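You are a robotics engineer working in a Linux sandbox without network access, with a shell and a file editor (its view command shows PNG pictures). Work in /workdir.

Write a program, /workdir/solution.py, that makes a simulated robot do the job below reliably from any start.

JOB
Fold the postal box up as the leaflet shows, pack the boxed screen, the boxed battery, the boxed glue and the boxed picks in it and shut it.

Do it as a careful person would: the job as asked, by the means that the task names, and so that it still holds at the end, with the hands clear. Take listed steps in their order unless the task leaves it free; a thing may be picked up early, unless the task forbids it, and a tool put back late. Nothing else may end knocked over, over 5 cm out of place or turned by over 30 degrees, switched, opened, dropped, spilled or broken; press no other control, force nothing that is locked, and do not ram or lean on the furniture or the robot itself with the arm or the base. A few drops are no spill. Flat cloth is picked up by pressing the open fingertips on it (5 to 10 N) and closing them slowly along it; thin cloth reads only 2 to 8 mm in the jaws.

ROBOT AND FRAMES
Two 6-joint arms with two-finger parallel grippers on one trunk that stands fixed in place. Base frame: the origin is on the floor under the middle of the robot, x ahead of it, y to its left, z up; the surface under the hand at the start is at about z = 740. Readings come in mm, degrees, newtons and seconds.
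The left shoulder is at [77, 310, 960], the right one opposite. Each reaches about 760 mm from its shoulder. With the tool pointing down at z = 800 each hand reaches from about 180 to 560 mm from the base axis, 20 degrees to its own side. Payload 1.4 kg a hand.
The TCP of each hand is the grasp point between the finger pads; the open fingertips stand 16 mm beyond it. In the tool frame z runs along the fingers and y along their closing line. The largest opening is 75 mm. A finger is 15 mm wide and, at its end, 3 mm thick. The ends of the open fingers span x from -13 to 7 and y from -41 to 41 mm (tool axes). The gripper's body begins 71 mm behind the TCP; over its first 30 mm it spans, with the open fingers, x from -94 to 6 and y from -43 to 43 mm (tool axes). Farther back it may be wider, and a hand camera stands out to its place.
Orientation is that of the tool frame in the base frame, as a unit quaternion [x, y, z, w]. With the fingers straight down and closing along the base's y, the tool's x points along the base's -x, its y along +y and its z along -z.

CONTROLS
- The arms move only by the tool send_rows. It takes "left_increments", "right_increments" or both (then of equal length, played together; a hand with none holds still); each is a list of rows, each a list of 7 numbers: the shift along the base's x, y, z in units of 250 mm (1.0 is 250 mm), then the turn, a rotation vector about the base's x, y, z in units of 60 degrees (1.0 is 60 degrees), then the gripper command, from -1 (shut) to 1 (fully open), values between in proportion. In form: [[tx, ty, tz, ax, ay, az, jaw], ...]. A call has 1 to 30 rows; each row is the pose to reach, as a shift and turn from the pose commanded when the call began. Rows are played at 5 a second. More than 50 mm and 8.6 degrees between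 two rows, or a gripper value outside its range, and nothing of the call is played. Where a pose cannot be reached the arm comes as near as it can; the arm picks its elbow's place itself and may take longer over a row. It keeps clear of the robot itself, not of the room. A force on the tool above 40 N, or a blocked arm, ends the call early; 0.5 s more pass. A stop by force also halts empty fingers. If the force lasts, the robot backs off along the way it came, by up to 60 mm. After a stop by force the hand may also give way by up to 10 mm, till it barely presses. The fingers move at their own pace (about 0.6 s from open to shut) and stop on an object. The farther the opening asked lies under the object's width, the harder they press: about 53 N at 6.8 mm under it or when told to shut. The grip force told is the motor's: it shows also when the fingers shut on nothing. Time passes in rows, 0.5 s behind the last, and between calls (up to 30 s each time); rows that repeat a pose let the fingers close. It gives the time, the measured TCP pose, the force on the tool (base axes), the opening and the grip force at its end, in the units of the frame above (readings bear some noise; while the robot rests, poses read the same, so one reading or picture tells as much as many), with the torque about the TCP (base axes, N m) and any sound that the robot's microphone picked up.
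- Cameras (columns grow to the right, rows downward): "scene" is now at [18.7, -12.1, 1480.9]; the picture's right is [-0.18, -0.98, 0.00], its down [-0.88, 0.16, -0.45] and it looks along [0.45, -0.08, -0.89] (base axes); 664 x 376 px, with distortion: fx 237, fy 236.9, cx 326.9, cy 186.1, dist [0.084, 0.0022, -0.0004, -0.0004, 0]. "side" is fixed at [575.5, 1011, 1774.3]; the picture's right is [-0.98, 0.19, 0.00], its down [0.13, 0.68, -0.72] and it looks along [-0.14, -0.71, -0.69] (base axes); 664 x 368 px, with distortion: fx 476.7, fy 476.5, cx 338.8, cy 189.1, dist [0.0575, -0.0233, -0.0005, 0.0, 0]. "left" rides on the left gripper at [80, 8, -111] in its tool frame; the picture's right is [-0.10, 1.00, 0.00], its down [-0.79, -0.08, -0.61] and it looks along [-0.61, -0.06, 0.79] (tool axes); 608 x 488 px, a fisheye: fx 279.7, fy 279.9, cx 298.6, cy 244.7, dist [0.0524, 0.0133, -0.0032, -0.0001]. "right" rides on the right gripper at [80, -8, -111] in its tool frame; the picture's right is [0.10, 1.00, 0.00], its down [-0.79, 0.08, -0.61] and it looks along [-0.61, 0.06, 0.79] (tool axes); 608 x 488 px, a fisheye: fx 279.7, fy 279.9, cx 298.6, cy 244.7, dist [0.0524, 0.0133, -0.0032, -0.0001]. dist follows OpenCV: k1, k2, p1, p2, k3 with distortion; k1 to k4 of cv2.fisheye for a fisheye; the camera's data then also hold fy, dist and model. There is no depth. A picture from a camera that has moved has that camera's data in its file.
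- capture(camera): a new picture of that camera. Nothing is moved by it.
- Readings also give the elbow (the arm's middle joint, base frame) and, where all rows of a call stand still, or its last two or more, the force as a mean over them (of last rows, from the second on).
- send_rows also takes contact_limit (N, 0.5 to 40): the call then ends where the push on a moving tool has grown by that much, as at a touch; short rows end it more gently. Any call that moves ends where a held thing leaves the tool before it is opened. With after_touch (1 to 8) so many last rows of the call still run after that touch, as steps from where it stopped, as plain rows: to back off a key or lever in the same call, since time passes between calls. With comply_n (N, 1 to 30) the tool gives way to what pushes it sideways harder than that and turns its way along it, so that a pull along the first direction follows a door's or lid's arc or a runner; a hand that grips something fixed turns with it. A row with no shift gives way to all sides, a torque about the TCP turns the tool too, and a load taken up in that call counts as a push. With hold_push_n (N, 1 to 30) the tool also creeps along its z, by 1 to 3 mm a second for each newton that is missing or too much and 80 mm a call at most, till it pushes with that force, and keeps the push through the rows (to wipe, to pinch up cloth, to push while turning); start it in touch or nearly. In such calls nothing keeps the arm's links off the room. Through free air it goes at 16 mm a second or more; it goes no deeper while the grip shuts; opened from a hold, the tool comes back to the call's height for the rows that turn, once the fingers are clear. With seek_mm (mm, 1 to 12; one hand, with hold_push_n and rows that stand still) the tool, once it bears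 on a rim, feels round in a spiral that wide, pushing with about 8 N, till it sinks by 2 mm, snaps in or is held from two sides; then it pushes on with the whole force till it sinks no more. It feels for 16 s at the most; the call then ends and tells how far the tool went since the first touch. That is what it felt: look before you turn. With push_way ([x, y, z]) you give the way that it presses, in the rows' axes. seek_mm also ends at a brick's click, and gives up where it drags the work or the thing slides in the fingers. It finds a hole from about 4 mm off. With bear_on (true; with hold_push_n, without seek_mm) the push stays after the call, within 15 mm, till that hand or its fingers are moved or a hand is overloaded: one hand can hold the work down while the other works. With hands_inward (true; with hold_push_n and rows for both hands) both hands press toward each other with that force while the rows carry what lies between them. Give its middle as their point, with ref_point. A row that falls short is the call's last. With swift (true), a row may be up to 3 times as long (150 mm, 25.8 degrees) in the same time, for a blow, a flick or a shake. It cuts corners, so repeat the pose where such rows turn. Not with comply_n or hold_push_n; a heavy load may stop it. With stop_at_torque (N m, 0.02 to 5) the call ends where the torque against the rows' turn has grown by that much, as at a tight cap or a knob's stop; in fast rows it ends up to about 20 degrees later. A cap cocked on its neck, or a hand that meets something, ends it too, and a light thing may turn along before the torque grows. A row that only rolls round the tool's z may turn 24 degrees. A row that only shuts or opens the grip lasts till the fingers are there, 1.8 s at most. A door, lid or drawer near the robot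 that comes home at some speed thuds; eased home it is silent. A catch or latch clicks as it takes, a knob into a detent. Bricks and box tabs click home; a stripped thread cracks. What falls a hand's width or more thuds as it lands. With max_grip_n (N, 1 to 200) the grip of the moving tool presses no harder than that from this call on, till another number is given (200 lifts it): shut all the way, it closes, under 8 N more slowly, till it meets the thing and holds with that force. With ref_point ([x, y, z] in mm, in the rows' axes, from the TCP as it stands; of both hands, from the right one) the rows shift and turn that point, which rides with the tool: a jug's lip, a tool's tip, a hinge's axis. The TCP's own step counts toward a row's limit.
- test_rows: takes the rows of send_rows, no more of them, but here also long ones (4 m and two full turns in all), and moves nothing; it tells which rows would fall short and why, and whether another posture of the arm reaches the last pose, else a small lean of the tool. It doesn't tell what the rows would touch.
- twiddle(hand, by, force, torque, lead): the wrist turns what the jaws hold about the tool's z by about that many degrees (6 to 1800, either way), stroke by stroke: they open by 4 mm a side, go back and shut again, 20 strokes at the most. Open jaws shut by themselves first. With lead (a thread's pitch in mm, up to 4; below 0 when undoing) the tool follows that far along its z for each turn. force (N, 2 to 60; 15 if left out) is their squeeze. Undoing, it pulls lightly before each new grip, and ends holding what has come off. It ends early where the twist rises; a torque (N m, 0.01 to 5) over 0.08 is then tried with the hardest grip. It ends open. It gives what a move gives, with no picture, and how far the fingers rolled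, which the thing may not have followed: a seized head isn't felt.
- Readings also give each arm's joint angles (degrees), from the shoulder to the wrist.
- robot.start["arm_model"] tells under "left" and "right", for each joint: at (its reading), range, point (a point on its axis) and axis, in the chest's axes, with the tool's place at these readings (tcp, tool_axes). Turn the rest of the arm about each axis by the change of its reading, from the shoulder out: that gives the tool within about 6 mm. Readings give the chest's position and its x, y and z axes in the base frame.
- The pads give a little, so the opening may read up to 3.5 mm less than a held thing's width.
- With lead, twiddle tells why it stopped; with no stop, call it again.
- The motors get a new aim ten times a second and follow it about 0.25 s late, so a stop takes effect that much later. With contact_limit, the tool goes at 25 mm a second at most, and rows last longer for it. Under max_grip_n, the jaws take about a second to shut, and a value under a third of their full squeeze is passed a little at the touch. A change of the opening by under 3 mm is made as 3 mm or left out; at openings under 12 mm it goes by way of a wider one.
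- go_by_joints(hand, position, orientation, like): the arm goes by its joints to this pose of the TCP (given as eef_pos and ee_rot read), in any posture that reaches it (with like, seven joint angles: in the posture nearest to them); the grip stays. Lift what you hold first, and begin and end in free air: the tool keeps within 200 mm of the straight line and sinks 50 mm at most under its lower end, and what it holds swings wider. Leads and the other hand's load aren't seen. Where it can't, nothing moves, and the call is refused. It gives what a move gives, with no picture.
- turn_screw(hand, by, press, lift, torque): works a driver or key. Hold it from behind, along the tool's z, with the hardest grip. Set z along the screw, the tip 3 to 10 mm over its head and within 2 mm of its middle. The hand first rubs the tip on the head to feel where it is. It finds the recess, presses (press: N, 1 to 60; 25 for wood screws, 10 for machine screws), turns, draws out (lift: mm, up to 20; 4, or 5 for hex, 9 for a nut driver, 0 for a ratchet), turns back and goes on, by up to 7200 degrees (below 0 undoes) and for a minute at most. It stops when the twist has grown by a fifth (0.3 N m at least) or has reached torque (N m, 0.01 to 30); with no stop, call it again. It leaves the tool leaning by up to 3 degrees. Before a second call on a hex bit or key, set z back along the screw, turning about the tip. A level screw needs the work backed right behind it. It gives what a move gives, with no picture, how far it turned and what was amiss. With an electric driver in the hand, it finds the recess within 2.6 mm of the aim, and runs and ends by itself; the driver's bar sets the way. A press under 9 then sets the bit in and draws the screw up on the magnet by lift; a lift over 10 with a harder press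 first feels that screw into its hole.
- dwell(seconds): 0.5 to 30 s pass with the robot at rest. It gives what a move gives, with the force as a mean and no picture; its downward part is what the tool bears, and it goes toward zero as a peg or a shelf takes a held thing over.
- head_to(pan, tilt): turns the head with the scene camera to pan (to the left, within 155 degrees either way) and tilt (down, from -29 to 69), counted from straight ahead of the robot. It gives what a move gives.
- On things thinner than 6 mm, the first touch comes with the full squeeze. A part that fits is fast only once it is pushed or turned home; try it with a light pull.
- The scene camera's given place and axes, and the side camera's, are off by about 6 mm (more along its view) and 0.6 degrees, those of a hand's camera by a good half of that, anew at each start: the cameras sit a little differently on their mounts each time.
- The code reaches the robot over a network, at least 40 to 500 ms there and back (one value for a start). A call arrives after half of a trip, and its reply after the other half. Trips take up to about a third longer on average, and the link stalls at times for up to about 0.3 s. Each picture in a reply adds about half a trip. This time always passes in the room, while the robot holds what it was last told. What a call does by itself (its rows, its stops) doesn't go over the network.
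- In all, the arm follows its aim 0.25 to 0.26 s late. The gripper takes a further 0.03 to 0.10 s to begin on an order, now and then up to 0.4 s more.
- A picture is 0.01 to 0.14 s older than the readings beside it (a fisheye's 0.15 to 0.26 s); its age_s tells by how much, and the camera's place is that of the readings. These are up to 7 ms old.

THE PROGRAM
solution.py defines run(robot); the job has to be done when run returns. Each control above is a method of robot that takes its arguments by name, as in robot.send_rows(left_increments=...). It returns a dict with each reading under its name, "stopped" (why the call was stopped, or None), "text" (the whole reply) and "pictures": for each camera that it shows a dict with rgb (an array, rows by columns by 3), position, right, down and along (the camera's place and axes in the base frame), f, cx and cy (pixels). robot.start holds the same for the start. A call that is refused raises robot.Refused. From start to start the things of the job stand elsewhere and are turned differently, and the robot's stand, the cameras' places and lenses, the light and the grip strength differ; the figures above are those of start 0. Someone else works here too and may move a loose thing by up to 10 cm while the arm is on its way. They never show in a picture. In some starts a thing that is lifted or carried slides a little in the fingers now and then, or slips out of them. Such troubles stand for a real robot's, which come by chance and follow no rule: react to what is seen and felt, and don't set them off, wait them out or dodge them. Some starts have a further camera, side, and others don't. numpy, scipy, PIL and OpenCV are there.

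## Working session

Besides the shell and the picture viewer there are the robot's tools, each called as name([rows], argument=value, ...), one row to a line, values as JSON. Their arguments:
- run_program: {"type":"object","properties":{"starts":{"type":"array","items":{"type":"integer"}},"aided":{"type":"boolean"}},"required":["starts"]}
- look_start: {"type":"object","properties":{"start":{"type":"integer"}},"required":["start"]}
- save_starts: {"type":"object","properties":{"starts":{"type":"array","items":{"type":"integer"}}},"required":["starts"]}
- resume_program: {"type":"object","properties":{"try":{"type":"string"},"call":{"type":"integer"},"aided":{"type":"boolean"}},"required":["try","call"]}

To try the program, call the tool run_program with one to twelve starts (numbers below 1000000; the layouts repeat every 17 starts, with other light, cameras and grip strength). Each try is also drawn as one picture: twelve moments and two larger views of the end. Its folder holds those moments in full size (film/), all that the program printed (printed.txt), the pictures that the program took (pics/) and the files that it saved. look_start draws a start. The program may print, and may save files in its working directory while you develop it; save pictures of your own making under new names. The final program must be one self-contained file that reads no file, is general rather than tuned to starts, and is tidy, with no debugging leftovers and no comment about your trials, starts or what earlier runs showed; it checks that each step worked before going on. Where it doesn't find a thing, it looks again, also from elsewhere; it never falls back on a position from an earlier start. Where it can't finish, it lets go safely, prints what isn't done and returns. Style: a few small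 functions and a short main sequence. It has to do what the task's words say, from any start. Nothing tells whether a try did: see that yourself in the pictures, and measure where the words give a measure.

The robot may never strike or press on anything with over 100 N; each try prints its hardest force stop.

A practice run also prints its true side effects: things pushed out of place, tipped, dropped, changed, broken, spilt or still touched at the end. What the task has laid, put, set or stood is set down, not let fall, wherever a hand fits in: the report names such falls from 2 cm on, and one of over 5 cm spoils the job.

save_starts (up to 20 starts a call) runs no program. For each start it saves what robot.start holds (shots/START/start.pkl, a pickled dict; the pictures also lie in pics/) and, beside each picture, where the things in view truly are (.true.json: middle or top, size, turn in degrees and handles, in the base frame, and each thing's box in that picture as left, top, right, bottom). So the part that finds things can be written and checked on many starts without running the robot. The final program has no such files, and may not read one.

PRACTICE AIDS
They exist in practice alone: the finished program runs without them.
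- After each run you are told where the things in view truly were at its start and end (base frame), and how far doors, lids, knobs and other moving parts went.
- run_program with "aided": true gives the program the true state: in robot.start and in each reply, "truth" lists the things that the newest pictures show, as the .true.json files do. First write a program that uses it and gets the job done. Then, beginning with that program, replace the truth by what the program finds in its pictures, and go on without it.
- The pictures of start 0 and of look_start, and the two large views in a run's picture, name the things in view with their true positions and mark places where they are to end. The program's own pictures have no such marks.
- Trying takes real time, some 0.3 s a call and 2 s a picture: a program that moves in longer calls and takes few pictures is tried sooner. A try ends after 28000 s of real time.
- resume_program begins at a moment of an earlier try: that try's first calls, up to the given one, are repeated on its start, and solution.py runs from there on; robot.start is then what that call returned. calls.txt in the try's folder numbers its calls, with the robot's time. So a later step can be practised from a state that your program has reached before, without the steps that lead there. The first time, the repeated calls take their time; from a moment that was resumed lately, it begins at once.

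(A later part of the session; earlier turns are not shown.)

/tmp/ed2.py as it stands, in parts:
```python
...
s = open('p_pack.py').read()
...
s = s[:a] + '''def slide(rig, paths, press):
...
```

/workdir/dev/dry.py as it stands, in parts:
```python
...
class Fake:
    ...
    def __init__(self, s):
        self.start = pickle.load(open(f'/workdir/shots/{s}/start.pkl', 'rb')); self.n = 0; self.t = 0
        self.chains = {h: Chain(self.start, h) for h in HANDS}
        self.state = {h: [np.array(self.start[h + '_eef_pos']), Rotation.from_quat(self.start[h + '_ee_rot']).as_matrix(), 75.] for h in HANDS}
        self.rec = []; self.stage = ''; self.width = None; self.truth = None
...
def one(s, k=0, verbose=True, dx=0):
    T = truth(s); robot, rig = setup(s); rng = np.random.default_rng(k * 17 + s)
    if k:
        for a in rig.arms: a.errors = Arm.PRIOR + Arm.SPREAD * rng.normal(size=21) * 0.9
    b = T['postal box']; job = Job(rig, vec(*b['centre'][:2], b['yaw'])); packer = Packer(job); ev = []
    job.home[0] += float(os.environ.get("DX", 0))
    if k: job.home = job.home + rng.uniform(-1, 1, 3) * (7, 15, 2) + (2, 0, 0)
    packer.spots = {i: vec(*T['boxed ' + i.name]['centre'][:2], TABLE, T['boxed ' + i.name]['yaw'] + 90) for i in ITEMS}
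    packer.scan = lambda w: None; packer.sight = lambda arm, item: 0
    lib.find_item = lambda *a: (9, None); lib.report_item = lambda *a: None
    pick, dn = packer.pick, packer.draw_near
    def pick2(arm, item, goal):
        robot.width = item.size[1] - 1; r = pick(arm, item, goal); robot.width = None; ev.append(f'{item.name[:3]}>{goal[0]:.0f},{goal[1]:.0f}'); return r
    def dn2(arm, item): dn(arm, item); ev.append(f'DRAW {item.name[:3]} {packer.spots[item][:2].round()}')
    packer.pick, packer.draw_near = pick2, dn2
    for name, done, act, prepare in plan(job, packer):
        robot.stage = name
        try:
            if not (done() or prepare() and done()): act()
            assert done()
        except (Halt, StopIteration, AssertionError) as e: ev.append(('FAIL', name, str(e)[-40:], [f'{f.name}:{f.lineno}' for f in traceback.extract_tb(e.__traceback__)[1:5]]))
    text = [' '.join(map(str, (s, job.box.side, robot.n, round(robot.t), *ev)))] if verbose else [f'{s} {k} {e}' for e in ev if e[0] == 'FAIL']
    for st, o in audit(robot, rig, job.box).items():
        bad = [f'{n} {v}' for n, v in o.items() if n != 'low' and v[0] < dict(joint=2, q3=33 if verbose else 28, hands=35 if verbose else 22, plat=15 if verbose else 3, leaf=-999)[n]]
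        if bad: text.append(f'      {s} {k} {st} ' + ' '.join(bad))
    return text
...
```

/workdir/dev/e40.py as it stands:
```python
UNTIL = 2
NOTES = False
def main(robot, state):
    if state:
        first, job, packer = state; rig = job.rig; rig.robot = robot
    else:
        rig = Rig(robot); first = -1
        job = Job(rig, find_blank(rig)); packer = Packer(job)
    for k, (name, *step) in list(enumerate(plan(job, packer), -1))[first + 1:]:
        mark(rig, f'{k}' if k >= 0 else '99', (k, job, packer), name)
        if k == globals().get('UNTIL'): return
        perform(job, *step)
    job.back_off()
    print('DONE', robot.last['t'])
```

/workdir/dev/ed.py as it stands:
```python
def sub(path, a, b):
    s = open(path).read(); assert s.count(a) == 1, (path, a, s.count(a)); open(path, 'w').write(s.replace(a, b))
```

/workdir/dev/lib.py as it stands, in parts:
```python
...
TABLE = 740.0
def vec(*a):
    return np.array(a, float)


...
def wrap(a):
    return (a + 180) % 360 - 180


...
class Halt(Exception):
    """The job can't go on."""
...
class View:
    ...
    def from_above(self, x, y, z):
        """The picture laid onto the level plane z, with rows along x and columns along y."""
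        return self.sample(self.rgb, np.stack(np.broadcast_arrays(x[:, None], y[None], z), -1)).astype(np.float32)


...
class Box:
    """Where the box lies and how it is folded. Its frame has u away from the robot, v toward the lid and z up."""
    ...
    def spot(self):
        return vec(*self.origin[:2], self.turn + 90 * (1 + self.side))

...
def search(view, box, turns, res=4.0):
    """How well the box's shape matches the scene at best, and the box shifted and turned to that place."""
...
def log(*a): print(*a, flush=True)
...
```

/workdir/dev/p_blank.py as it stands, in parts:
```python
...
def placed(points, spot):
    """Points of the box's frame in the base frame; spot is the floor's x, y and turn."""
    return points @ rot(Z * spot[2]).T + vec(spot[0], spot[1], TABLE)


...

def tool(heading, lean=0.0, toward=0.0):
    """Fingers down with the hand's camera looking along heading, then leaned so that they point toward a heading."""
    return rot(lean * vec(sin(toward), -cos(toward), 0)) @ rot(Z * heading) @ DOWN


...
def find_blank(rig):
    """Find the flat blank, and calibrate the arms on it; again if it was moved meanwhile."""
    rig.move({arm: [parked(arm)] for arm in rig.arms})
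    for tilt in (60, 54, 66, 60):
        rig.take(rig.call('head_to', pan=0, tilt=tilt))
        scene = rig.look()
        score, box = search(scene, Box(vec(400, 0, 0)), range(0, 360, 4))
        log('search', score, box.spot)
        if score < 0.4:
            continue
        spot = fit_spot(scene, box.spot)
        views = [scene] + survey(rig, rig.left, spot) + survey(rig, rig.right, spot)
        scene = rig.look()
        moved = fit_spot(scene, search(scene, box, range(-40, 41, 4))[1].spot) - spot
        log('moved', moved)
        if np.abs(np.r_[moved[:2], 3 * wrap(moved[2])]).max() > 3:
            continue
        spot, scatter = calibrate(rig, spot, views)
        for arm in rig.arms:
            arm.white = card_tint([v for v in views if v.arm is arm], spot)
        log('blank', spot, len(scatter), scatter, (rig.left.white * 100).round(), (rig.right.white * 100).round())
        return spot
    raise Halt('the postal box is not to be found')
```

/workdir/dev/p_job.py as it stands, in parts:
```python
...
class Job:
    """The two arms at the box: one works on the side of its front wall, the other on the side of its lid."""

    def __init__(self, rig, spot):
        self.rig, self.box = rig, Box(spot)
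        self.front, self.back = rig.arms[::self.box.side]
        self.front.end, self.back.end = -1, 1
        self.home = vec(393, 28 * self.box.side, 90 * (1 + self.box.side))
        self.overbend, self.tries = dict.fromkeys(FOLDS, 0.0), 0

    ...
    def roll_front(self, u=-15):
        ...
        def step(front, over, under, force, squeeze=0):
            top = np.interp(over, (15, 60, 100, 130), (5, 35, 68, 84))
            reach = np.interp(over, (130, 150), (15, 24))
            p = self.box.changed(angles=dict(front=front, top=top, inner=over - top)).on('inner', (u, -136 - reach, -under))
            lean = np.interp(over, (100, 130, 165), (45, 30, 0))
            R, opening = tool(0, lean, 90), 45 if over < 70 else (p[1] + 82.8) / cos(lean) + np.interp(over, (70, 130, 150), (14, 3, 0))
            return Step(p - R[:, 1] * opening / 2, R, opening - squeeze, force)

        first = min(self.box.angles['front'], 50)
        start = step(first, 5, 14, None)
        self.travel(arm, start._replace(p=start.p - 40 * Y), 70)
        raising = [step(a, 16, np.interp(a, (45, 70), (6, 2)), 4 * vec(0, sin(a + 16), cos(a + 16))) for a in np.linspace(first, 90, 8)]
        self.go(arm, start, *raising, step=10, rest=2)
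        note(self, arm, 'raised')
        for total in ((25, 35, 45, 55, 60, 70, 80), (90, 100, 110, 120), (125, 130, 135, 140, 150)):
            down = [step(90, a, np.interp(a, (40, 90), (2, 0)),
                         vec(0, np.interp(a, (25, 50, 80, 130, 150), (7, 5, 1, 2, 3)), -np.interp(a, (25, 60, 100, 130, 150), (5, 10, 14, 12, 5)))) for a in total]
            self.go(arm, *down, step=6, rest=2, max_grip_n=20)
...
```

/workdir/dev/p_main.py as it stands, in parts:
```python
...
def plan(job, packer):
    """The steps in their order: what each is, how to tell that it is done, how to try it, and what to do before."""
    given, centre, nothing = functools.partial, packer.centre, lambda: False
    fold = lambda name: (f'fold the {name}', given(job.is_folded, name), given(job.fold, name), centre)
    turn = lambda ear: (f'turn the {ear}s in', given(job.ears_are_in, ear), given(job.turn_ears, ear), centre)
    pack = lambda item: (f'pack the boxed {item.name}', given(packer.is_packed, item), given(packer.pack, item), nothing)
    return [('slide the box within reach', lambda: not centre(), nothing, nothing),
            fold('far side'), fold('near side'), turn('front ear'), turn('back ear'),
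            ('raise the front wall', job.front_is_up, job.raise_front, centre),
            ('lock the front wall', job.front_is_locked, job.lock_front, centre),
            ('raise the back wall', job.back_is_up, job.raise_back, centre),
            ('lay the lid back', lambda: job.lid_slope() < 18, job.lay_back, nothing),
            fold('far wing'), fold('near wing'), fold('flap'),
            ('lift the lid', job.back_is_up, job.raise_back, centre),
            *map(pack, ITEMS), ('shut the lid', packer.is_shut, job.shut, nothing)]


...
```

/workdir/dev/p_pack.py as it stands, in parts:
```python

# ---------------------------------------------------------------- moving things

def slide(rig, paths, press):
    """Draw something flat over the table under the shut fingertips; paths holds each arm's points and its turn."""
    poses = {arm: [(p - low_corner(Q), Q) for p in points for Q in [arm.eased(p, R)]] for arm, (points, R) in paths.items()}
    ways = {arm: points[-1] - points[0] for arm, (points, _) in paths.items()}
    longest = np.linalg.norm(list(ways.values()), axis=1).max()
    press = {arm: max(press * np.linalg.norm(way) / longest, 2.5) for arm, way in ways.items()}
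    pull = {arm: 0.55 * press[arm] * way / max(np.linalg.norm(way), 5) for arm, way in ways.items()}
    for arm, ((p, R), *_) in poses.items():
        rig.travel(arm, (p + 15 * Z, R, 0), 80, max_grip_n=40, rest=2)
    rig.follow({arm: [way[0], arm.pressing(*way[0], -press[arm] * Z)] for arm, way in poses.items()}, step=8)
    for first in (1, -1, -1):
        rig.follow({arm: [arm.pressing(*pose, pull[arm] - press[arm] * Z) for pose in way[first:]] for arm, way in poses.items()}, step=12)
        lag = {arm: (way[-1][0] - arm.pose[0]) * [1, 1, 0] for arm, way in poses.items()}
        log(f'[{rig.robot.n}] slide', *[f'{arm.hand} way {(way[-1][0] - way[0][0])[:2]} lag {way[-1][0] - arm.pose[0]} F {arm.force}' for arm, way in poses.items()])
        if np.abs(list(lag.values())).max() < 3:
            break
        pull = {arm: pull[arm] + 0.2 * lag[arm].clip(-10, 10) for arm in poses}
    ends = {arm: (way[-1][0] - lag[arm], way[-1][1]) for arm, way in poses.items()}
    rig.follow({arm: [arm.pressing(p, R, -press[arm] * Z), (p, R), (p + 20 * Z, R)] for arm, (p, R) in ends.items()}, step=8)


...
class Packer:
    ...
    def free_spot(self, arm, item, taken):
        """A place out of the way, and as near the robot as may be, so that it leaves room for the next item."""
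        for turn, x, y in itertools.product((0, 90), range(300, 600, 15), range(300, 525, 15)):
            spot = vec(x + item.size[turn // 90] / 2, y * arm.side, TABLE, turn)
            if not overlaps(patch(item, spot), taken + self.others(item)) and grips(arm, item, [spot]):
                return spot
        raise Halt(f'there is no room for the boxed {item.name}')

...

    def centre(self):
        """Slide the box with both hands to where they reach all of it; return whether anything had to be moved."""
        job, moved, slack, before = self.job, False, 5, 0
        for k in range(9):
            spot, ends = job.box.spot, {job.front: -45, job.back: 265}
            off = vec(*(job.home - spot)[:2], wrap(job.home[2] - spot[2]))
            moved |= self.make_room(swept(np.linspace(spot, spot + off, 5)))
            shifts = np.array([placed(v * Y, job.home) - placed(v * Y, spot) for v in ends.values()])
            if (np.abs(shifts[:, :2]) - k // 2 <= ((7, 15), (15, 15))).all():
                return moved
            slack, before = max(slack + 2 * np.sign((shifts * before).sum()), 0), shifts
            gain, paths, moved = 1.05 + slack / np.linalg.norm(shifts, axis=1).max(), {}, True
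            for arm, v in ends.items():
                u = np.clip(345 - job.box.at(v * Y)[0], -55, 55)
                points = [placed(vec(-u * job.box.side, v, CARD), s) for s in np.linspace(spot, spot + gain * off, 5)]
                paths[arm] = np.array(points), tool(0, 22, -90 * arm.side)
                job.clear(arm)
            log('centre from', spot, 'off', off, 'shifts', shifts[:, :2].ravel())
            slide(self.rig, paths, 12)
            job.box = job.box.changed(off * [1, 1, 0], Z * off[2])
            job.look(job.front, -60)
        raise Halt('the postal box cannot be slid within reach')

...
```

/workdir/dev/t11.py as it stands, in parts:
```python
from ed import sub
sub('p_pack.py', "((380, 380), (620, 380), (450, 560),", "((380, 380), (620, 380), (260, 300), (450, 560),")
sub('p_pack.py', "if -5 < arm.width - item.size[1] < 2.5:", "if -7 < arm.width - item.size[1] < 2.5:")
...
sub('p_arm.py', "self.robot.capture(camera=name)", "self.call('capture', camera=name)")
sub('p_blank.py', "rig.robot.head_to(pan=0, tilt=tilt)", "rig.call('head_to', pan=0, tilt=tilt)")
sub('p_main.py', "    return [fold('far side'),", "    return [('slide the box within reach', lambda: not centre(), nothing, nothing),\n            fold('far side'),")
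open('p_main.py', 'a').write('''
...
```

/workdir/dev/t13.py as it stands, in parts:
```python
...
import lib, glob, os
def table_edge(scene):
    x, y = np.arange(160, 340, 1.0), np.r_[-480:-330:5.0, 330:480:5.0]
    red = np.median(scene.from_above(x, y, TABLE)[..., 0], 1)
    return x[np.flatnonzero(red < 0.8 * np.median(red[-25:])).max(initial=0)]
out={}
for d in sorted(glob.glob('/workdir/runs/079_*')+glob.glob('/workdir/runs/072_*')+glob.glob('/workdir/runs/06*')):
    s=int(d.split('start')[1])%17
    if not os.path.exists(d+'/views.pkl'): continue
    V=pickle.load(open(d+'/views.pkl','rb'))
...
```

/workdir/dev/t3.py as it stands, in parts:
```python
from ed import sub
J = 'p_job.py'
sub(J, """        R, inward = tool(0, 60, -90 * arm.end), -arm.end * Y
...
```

```bash
cd /workdir/dev; cat > sl.py <<'E'
import re, glob, sys, numpy as np
num=lambda s: np.array([float(x) for x in s.split()])
for d in sorted(sum([glob.glob(f'/workdir/runs/{r}_*') for r in sys.argv[1:]],[])):
    step=None; cur=None; out=[]; pos=None
    for l in open(d+'/log.txt'):
        m=re.search(r'== (\d+)',l)
        if m: step=m[1]
        if l.startswith('centre from'):
            m=re.search(r'from \[(.*?)\] off \[(.*?)\] shifts \[(.*?)\]',l); cur=dict(step=step,sh=num(m[3]),lags=[],frm=num(m[1]),off=num(m[2]))
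        elif '] slide' in l and cur:
            ms=re.findall(r'(\w+) way \[(.*?)\] lag \[(.*?)\]',l)
            cur['lags'].append([num(c)[:2]@num(b)/max(np.linalg.norm(num(b)),1e-3) for a,b,c in ms]); cur['way']=[np.linalg.norm(num(b)) for a,b,c in ms]
        elif ' look ' in l and cur:
            m=re.search(r'\[([^\]]*)\] (\S+) q',l); p=num(m[1]); goal=cur['frm'][:2]+cur['off'][:2]
            out.append(f"s{cur['step']} {cur['way'][0]:.0f}/{cur['way'][1]:.0f} lag {cur['lags'][0][0]:.0f}/{cur['lags'][0][1]:.0f}>{cur['lags'][-1][0]:.0f}/{cur['lags'][-1][1]:.0f} e{(p-goal)@cur['off'][:2]/np.linalg.norm(cur['off'][:2]):+.0f}"); cur=None
    print(d[-2:],' | '.join(out))
E
./py sl.py 079 072
```

```text
34 s99 48/156 lag -2/7>-3/-3 e-5 | s99 7/31 lag 1/-2>0/-3 e-2 | s9 13/4 lag -10/-2>-6/-1 e+12 | s9 16/11 lag -14/-1>-13/-2 e+2
35 s99 79/83 lag -2/-0>-2/-1 e-15 | s99 30/22 lag -3/-4>-3/-3 e-4 | s1 15/2 lag -2/-1>-2/-0 e+0
36 s99 46/49 lag 4/6>-3/-0 e-8 | s99 17/12 lag 8/3>1/-0 e+1
37 s99 32/31 lag -3/2>-3/2 e-1 | s5 13/4 lag 4/-1>-2/-1 e+5 | s8 14/6 lag -16/-7>-11/-4 e+12 | s8 17/14 lag -17/-6>-15/-5 e+8 | s8 13/6 lag -17/-4>-12/-3 e+6
38 s99 125/121 lag -8/-1>-6/-1 e-13 | s5 64/64 lag -4/4>-4/3 e-10 | s5 61/62 lag -7/2>-6/1 e-6
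39 s99 101/167 lag -0/-4>-1/-4 e-1 | s99 13/29 lag 1/-2>0/-2 e-3
40 s99 103/149 lag -0/0>-2/-3 e-10 | s99 19/32 lag -0/0>-1/-2 e+2 | s0 12/16 lag 3/-0>1/-0 e-2 | s1 13/10 lag -0/-1>-0/-1 e-2 | s5 41/40 lag -3/2>-3/2 e-9
41 s99 107/147 lag -4/13>-6/5 e-1 | s0 8/23 lag -2/7>-3/3 e+0
42 s99 52/104 lag -0/14>-3/-0 e+1 | s99 21/18 lag 8/5>-1/-3 e+2
43 s99 95/102 lag -10/3>-7/2 e-5 | s1 5/25 lag -2/5>-4/-0 e+6 | s1 15/42 lag -2/-3>-1/-3 e-2 | s2 18/12 lag -6/-3>-4/-3 e+5 | s4 24/24 lag -3/-2>-3/-2 e+2
44 s99 129/76 lag 2/-2>2/-2 e-14 | s99 28/11 lag 3/1>3/1 e-5 | s0 14/2 lag 1/1>1/1 e-3 | s2 13/3 lag 4/0>1/0 e-2 | s8 14/8 lag -9/-5>-5/-4 e+6
45 s99 28/144 lag 3/20>-3/-7 e-6 | s99 22/16 lag 6/2>-3/-0 e-0
38 s99 125/120 lag -3/1>-4/-0 e-16 | s99 23/22 lag -4/1>-3/0 e+0 | s5 16/11 lag -4/-4>-3/-3 e+6 | s8 13/6 lag -13/-7>-8/-4 e+13 | s8 20/20 lag -20/-5>-17/-3 e+3 | s9 17/10 lag -13/-5>-8/-3 e+9 | s9 18/14 lag -23/-2>-19/-1 e+2
40 s99 103/149 lag -1/-2>-1/-3 e-10 | s99 19/33 lag -0/-1>-1/-2 e+2
42 s99 52/104 lag -0/13>-4/-3 e+1 | s99 22/16 lag 9/4>1/-2 e+1 | s3 15/12 lag 1/-1>1/-1 e+1
43 s99 95/102 lag -10/0>-7/0 e-4 | s2 19/52 lag -3/-3>-2/-3 e-4 | s10 100/12 lag -21/-3>-18/-1 e+3 | s10 28/26 lag -9/1>-6/0 e-8
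46 s99 49/104 lag -0/1>-1/-1 e+0
47 s99 77/73 lag 2/-2>2/-2 e-9 | s6 21/21 lag -6/0>-6/0 e-2
48 s99 119/152 lag 1/1>0/0 e-10 | s99 16/29 lag 0/-1>-0/-2 e+3
49 s99 86/3 lag -1/0>-1/0 e-19 | s99 30/13 lag -2/2>-2/2 e-3
50 s99 67/169 lag -6/17>-8/-4 e+9 | s99 19/22 lag 3/7>-5/-3 e+1
51 s99 49/158 lag -2/-1>-2/-1 e-4 | s99 8/27 lag 4/0>2/-1 e-2
52 s99 81/80 lag -4/1>-3/-0 e-15 | s99 30/16 lag -0/4>-2/1 e-4
53 s99 44/45 lag 2/4>-2/1 e-8 | s99 16/12 lag 4/0>-5/-0 e-0 | s2 13/8 lag 0/-4>-0/-4 e+2
```

```bash
cd /workdir/dev; cat > mv.py <<'E'
import re, glob, sys, numpy as np
for d in sorted(sum([glob.glob(f'/workdir/runs/{r}_*') for r in sys.argv[1:]],[])):
    last={}; out=[]; touched=set()
    for l in open(d+'/log.txt'):
        m=re.match(r'\[(\d+)\] (scan|close) (\w+) miss .*\| \[([^\]]*)\]',l)
        if m and m[4]:
            p=np.array([float(x) for x in m[4].split(',')])
            if m[3] in last and m[3] not in touched and np.linalg.norm(p-last[m[3]])>4: out.append(f'{m[1]} {m[3]} {(p-last[m[3]])[:2]}')
            last[m[3]]=p; touched.discard(m[3])
        m=re.match(r'\[(\d+)\] grip (\w+)',l)
        if m: touched.add(m[2])
        if '] slide' in l and l.count('way')==1: touched|=set(last)
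    if out: print(d[-11:],out)
E
./py mv.py 079 072 069 064; grep -c slipped ../runs/07[29]*/log.txt ../runs/06[49]*/log.txt | grep -v ':0'
```

```text
064_start19 ['44 picks [-37. -74.]']
064_start22 ['45 picks [ -6. -82.]']
069_start23 ['45 screen [ 68. -54.]']
072_start36 ['44 picks [-25. -90.]']
072_start37 ['483 battery [-53.  15.]']
072_start38 ['44 glue [-93.  23.]']
079_start46 ['55 screen [-72. -13.]']
079_start47 ['44 screen [-53.  20.]']
../runs/079_start51/log.txt:1
../runs/069_start33/log.txt:1
```

```bash
cd /workdir/dev; cat > /tmp/e.py <<'E'
from ed import sub
sub('p_blank.py', '''def tool(heading''', '''def table_edge(scene):
    """The x of the table's near edge, where the dark floor ends."""
    x, y = np.arange(160, 340, 1.0), np.r_[-480:-330:5.0, 330:480:5.0]
    red = np.median(scene.from_above(x, y, TABLE)[..., 0], 1)
    return x[np.flatnonzero(red[:-25] < 0.8 * np.median(red[-25:])).max(initial=0)]


def tool(heading''')
sub('p_blank.py', '''    """Find the flat blank, and calibrate the arms on it; again if it was moved meanwhile."""''',
 '''    """Find the flat blank and the table's edge, and calibrate the arms on the blank; again if it was moved meanwhile."""''')
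sub('p_blank.py', '''        log('blank', spot, len(scatter)''', '''        log('edge', table_edge(views[0]))
        log('blank', spot, len(scatter)''')
sub('p_blank.py', '''        return spot
    raise Halt('the postal box is not to be found')''', '''        return spot, table_edge(views[0])
    raise Halt('the postal box is not to be found')''')
sub('p_job.py', '''    def __init__(self, rig, spot):
        self.rig, self.box = rig, Box(spot)''', '''    def __init__(self, rig, spot, edge):
        self.rig, self.box, self.edge = rig, Box(spot), edge''')
sub('p_job.py', '''        self.home = vec(393, 28 * self.box.side, 90 * (1 + self.box.side))
''', '')
sub('p_job.py', '''        first = min(self.box.angles['front'], 50)
''', '''        angles = self.box.angles
        first = min(angles['front'] + (angles['top'] + angles['inner']) / 2 - 6, 50)
''')
sub('p_pack.py', '''def slide(rig, paths, press):''', '''def slide(rig, paths, press, friction=0.55):''')
sub('p_pack.py', '''{arm: 0.55 * press[arm]''', '''{arm: friction * press[arm]''')
sub('p_pack.py', '''slide(self.rig, paths, 12)''', '''slide(self.rig, paths, 12, 0.35 if job.box.locked else 0.55)''')
sub('p_pack.py', '''    def centre(self):
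        """Slide the box with both hands to where they reach all of it; return whether anything had to be moved."""
        job, moved, slack, before = self.job, False, 5, 0
''', '''    def centre(self, inset=0):
        """Slide the box to where the hands reach all of it, at least inset from the table's edge; return whether anything was moved."""
        job, moved, slack, before = self.job, False, 5, 0
        home = vec(max(HOME, job.edge + inset), 28 * job.box.side, 90 * (1 + job.box.side))
''')
sub('p_pack.py', '''off = vec(*(job.home - spot)[:2], wrap(job.home[2] - spot[2]))''', '''off = vec(*(home - spot)[:2], wrap(home[2] - spot[2]))''')
sub('p_pack.py', '''placed(v * Y, job.home)''', '''placed(v * Y, home)''')
sub('p_pack.py', '''<= ((7, 15), (15, 15))).all()''', '''<= ((10 if job.box.locked else 7, 15), (15, 15))).all()''')
sub('p_pack.py', '''# ---------------------------------------------------------------- moving things
''', '''# ---------------------------------------------------------------- moving things

HOME = 393

''')
sub('p_pack.py', '''itertools.product((0, 90), range(300, 600, 15), range(300, 525, 15))''', '''itertools.product((0, 90), np.arange(max(300, self.job.edge + 15), 600, 15), range(300, 525, 15))''')
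sub('p_main.py', '''    fold = lambda name: (f'fold the {name}', given(job.is_folded, name), given(job.fold, name), centre)''',
 '''    fold = lambda name: (f'fold the {name}', given(job.is_folded, name), given(job.fold, name), given(centre, 120 * ('near' in name)))''')
sub('p_main.py', 'Job(rig, find_blank(rig))', 'Job(rig, *find_blank(rig))')
for f in ('full.py', 'e35.py', 'e40.py'): sub(f, 'Job(rig, find_blank(rig))', 'Job(rig, *find_blank(rig))')
sub('dry.py', '''b['yaw'])); packer''', '''b['yaw']), 297 if s in (9, 10, 15, 16) or os.environ.get('FAR') else 200); packer''')
sub('dry.py', '''    job.home[0] += float(os.environ.get("DX", 0))
    if k: job.home = job.home + rng.uniform(-1, 1, 3) * (7, 15, 2) + (2, 0, 0)
''', '''    dx = float(os.environ.get("DX", 0)) + (rng.uniform(-7, 9) if k else 0); lib.HOME = 393 + dx; job.edge += dx
''')
E
./py /tmp/e.py; python3 build.py full.py; FAR=1 DX=9 python3 dry.py 0 2>&1 | cut -c1-220 | grep -v 'far side q3\|back ears in q3'; FAR=1 python3 dry.py 1 2 2>&1 | cut -c1-220
```

```text
0 1 368 1130 scr>420,-10 bat>448,55 glu>334,31 pic>376,58
1 1 392 1188 pic>352,-435 scr>387,360 scr>420,-10 DRAW bat [548. 351.] bat>448,55 glu>334,31 pic>376,58
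2 1 384 1163 pic>352,-435 glu>371,-510 scr>420,-10 bat>448,55 glu>334,31 pic>376,58
3 1 385 1164 pic>352,-435 bat>362,360 scr>420,-10 bat>448,55 glu>334,31 pic>376,58
4 -1 385 1173 glu>371,-345 pic>352,-420 scr>420,10 bat>448,-55 glu>334,-31 pic>376,-58
5 1 384 1171 pic>352,-435 scr>420,-10 DRAW bat [539. 402.] bat>448,55 glu>334,31 pic>376,58
6 -1 383 1169 scr>387,450 scr>420,10 DRAW bat [539. 402.] bat>448,-55 glu>334,-31 pic>376,-58
7 -1 385 1176 scr>350,480 glu>371,-345 scr>420,10 bat>448,-55 glu>334,-31 pic>376,-58
8 1 400 1203 scr>387,360 glu>371,-435 DRAW bat [550. 300.] bat>362,450 scr>420,-10 bat>448,55 glu>334,31 pic>376,58
9 -1 398 1208 glu>371,-345 pic>352,-420 DRAW scr [526. 451.] scr>420,10 DRAW bat [544. 377.] bat>448,-55 glu>334,-31 pic>376,-58
10 1 401 1210 glu>371,-435 scr>387,360 pic>352,-510 scr>420,-10 DRAW bat [544. 377.] bat>448,55 glu>334,31 pic>376,58
11 -1 394 1190 scr>387,450 pic>352,-510 bat>512,450 scr>420,10 bat>448,-55 glu>334,-31 pic>376,-58
12 -1 394 1194 pic>352,-360 scr>387,450 bat>512,450 scr>420,10 bat>448,-55 glu>334,-31 pic>376,-58
13 -1 385 1174 scr>387,510 bat>512,450 scr>420,10 bat>448,-55 glu>334,-31 pic>376,-58
14 -1 378 1158 scr>387,450 scr>420,10 bat>448,-55 glu>334,-31 pic>376,-58
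15 -1 376 1151 pic>352,-510 scr>420,10 bat>448,-55 glu>334,-31 pic>376,-58
16 -1 392 1189 glu>371,-345 scr>387,450 scr>420,10 DRAW bat [534. 427.] bat>448,-55 glu>334,-31 pic>376,-58
      6 1 pack the boxed battery joint (1, 'call:245')
      11 1 turn the back ears in hands (20, 'call:245')
      11 1 fold the near wing hands (19, 'call:245')
      11 1 fold the flap hands (16, 'call:245')
      1 2 turn the back ears in hands (17, 'call:245')
```

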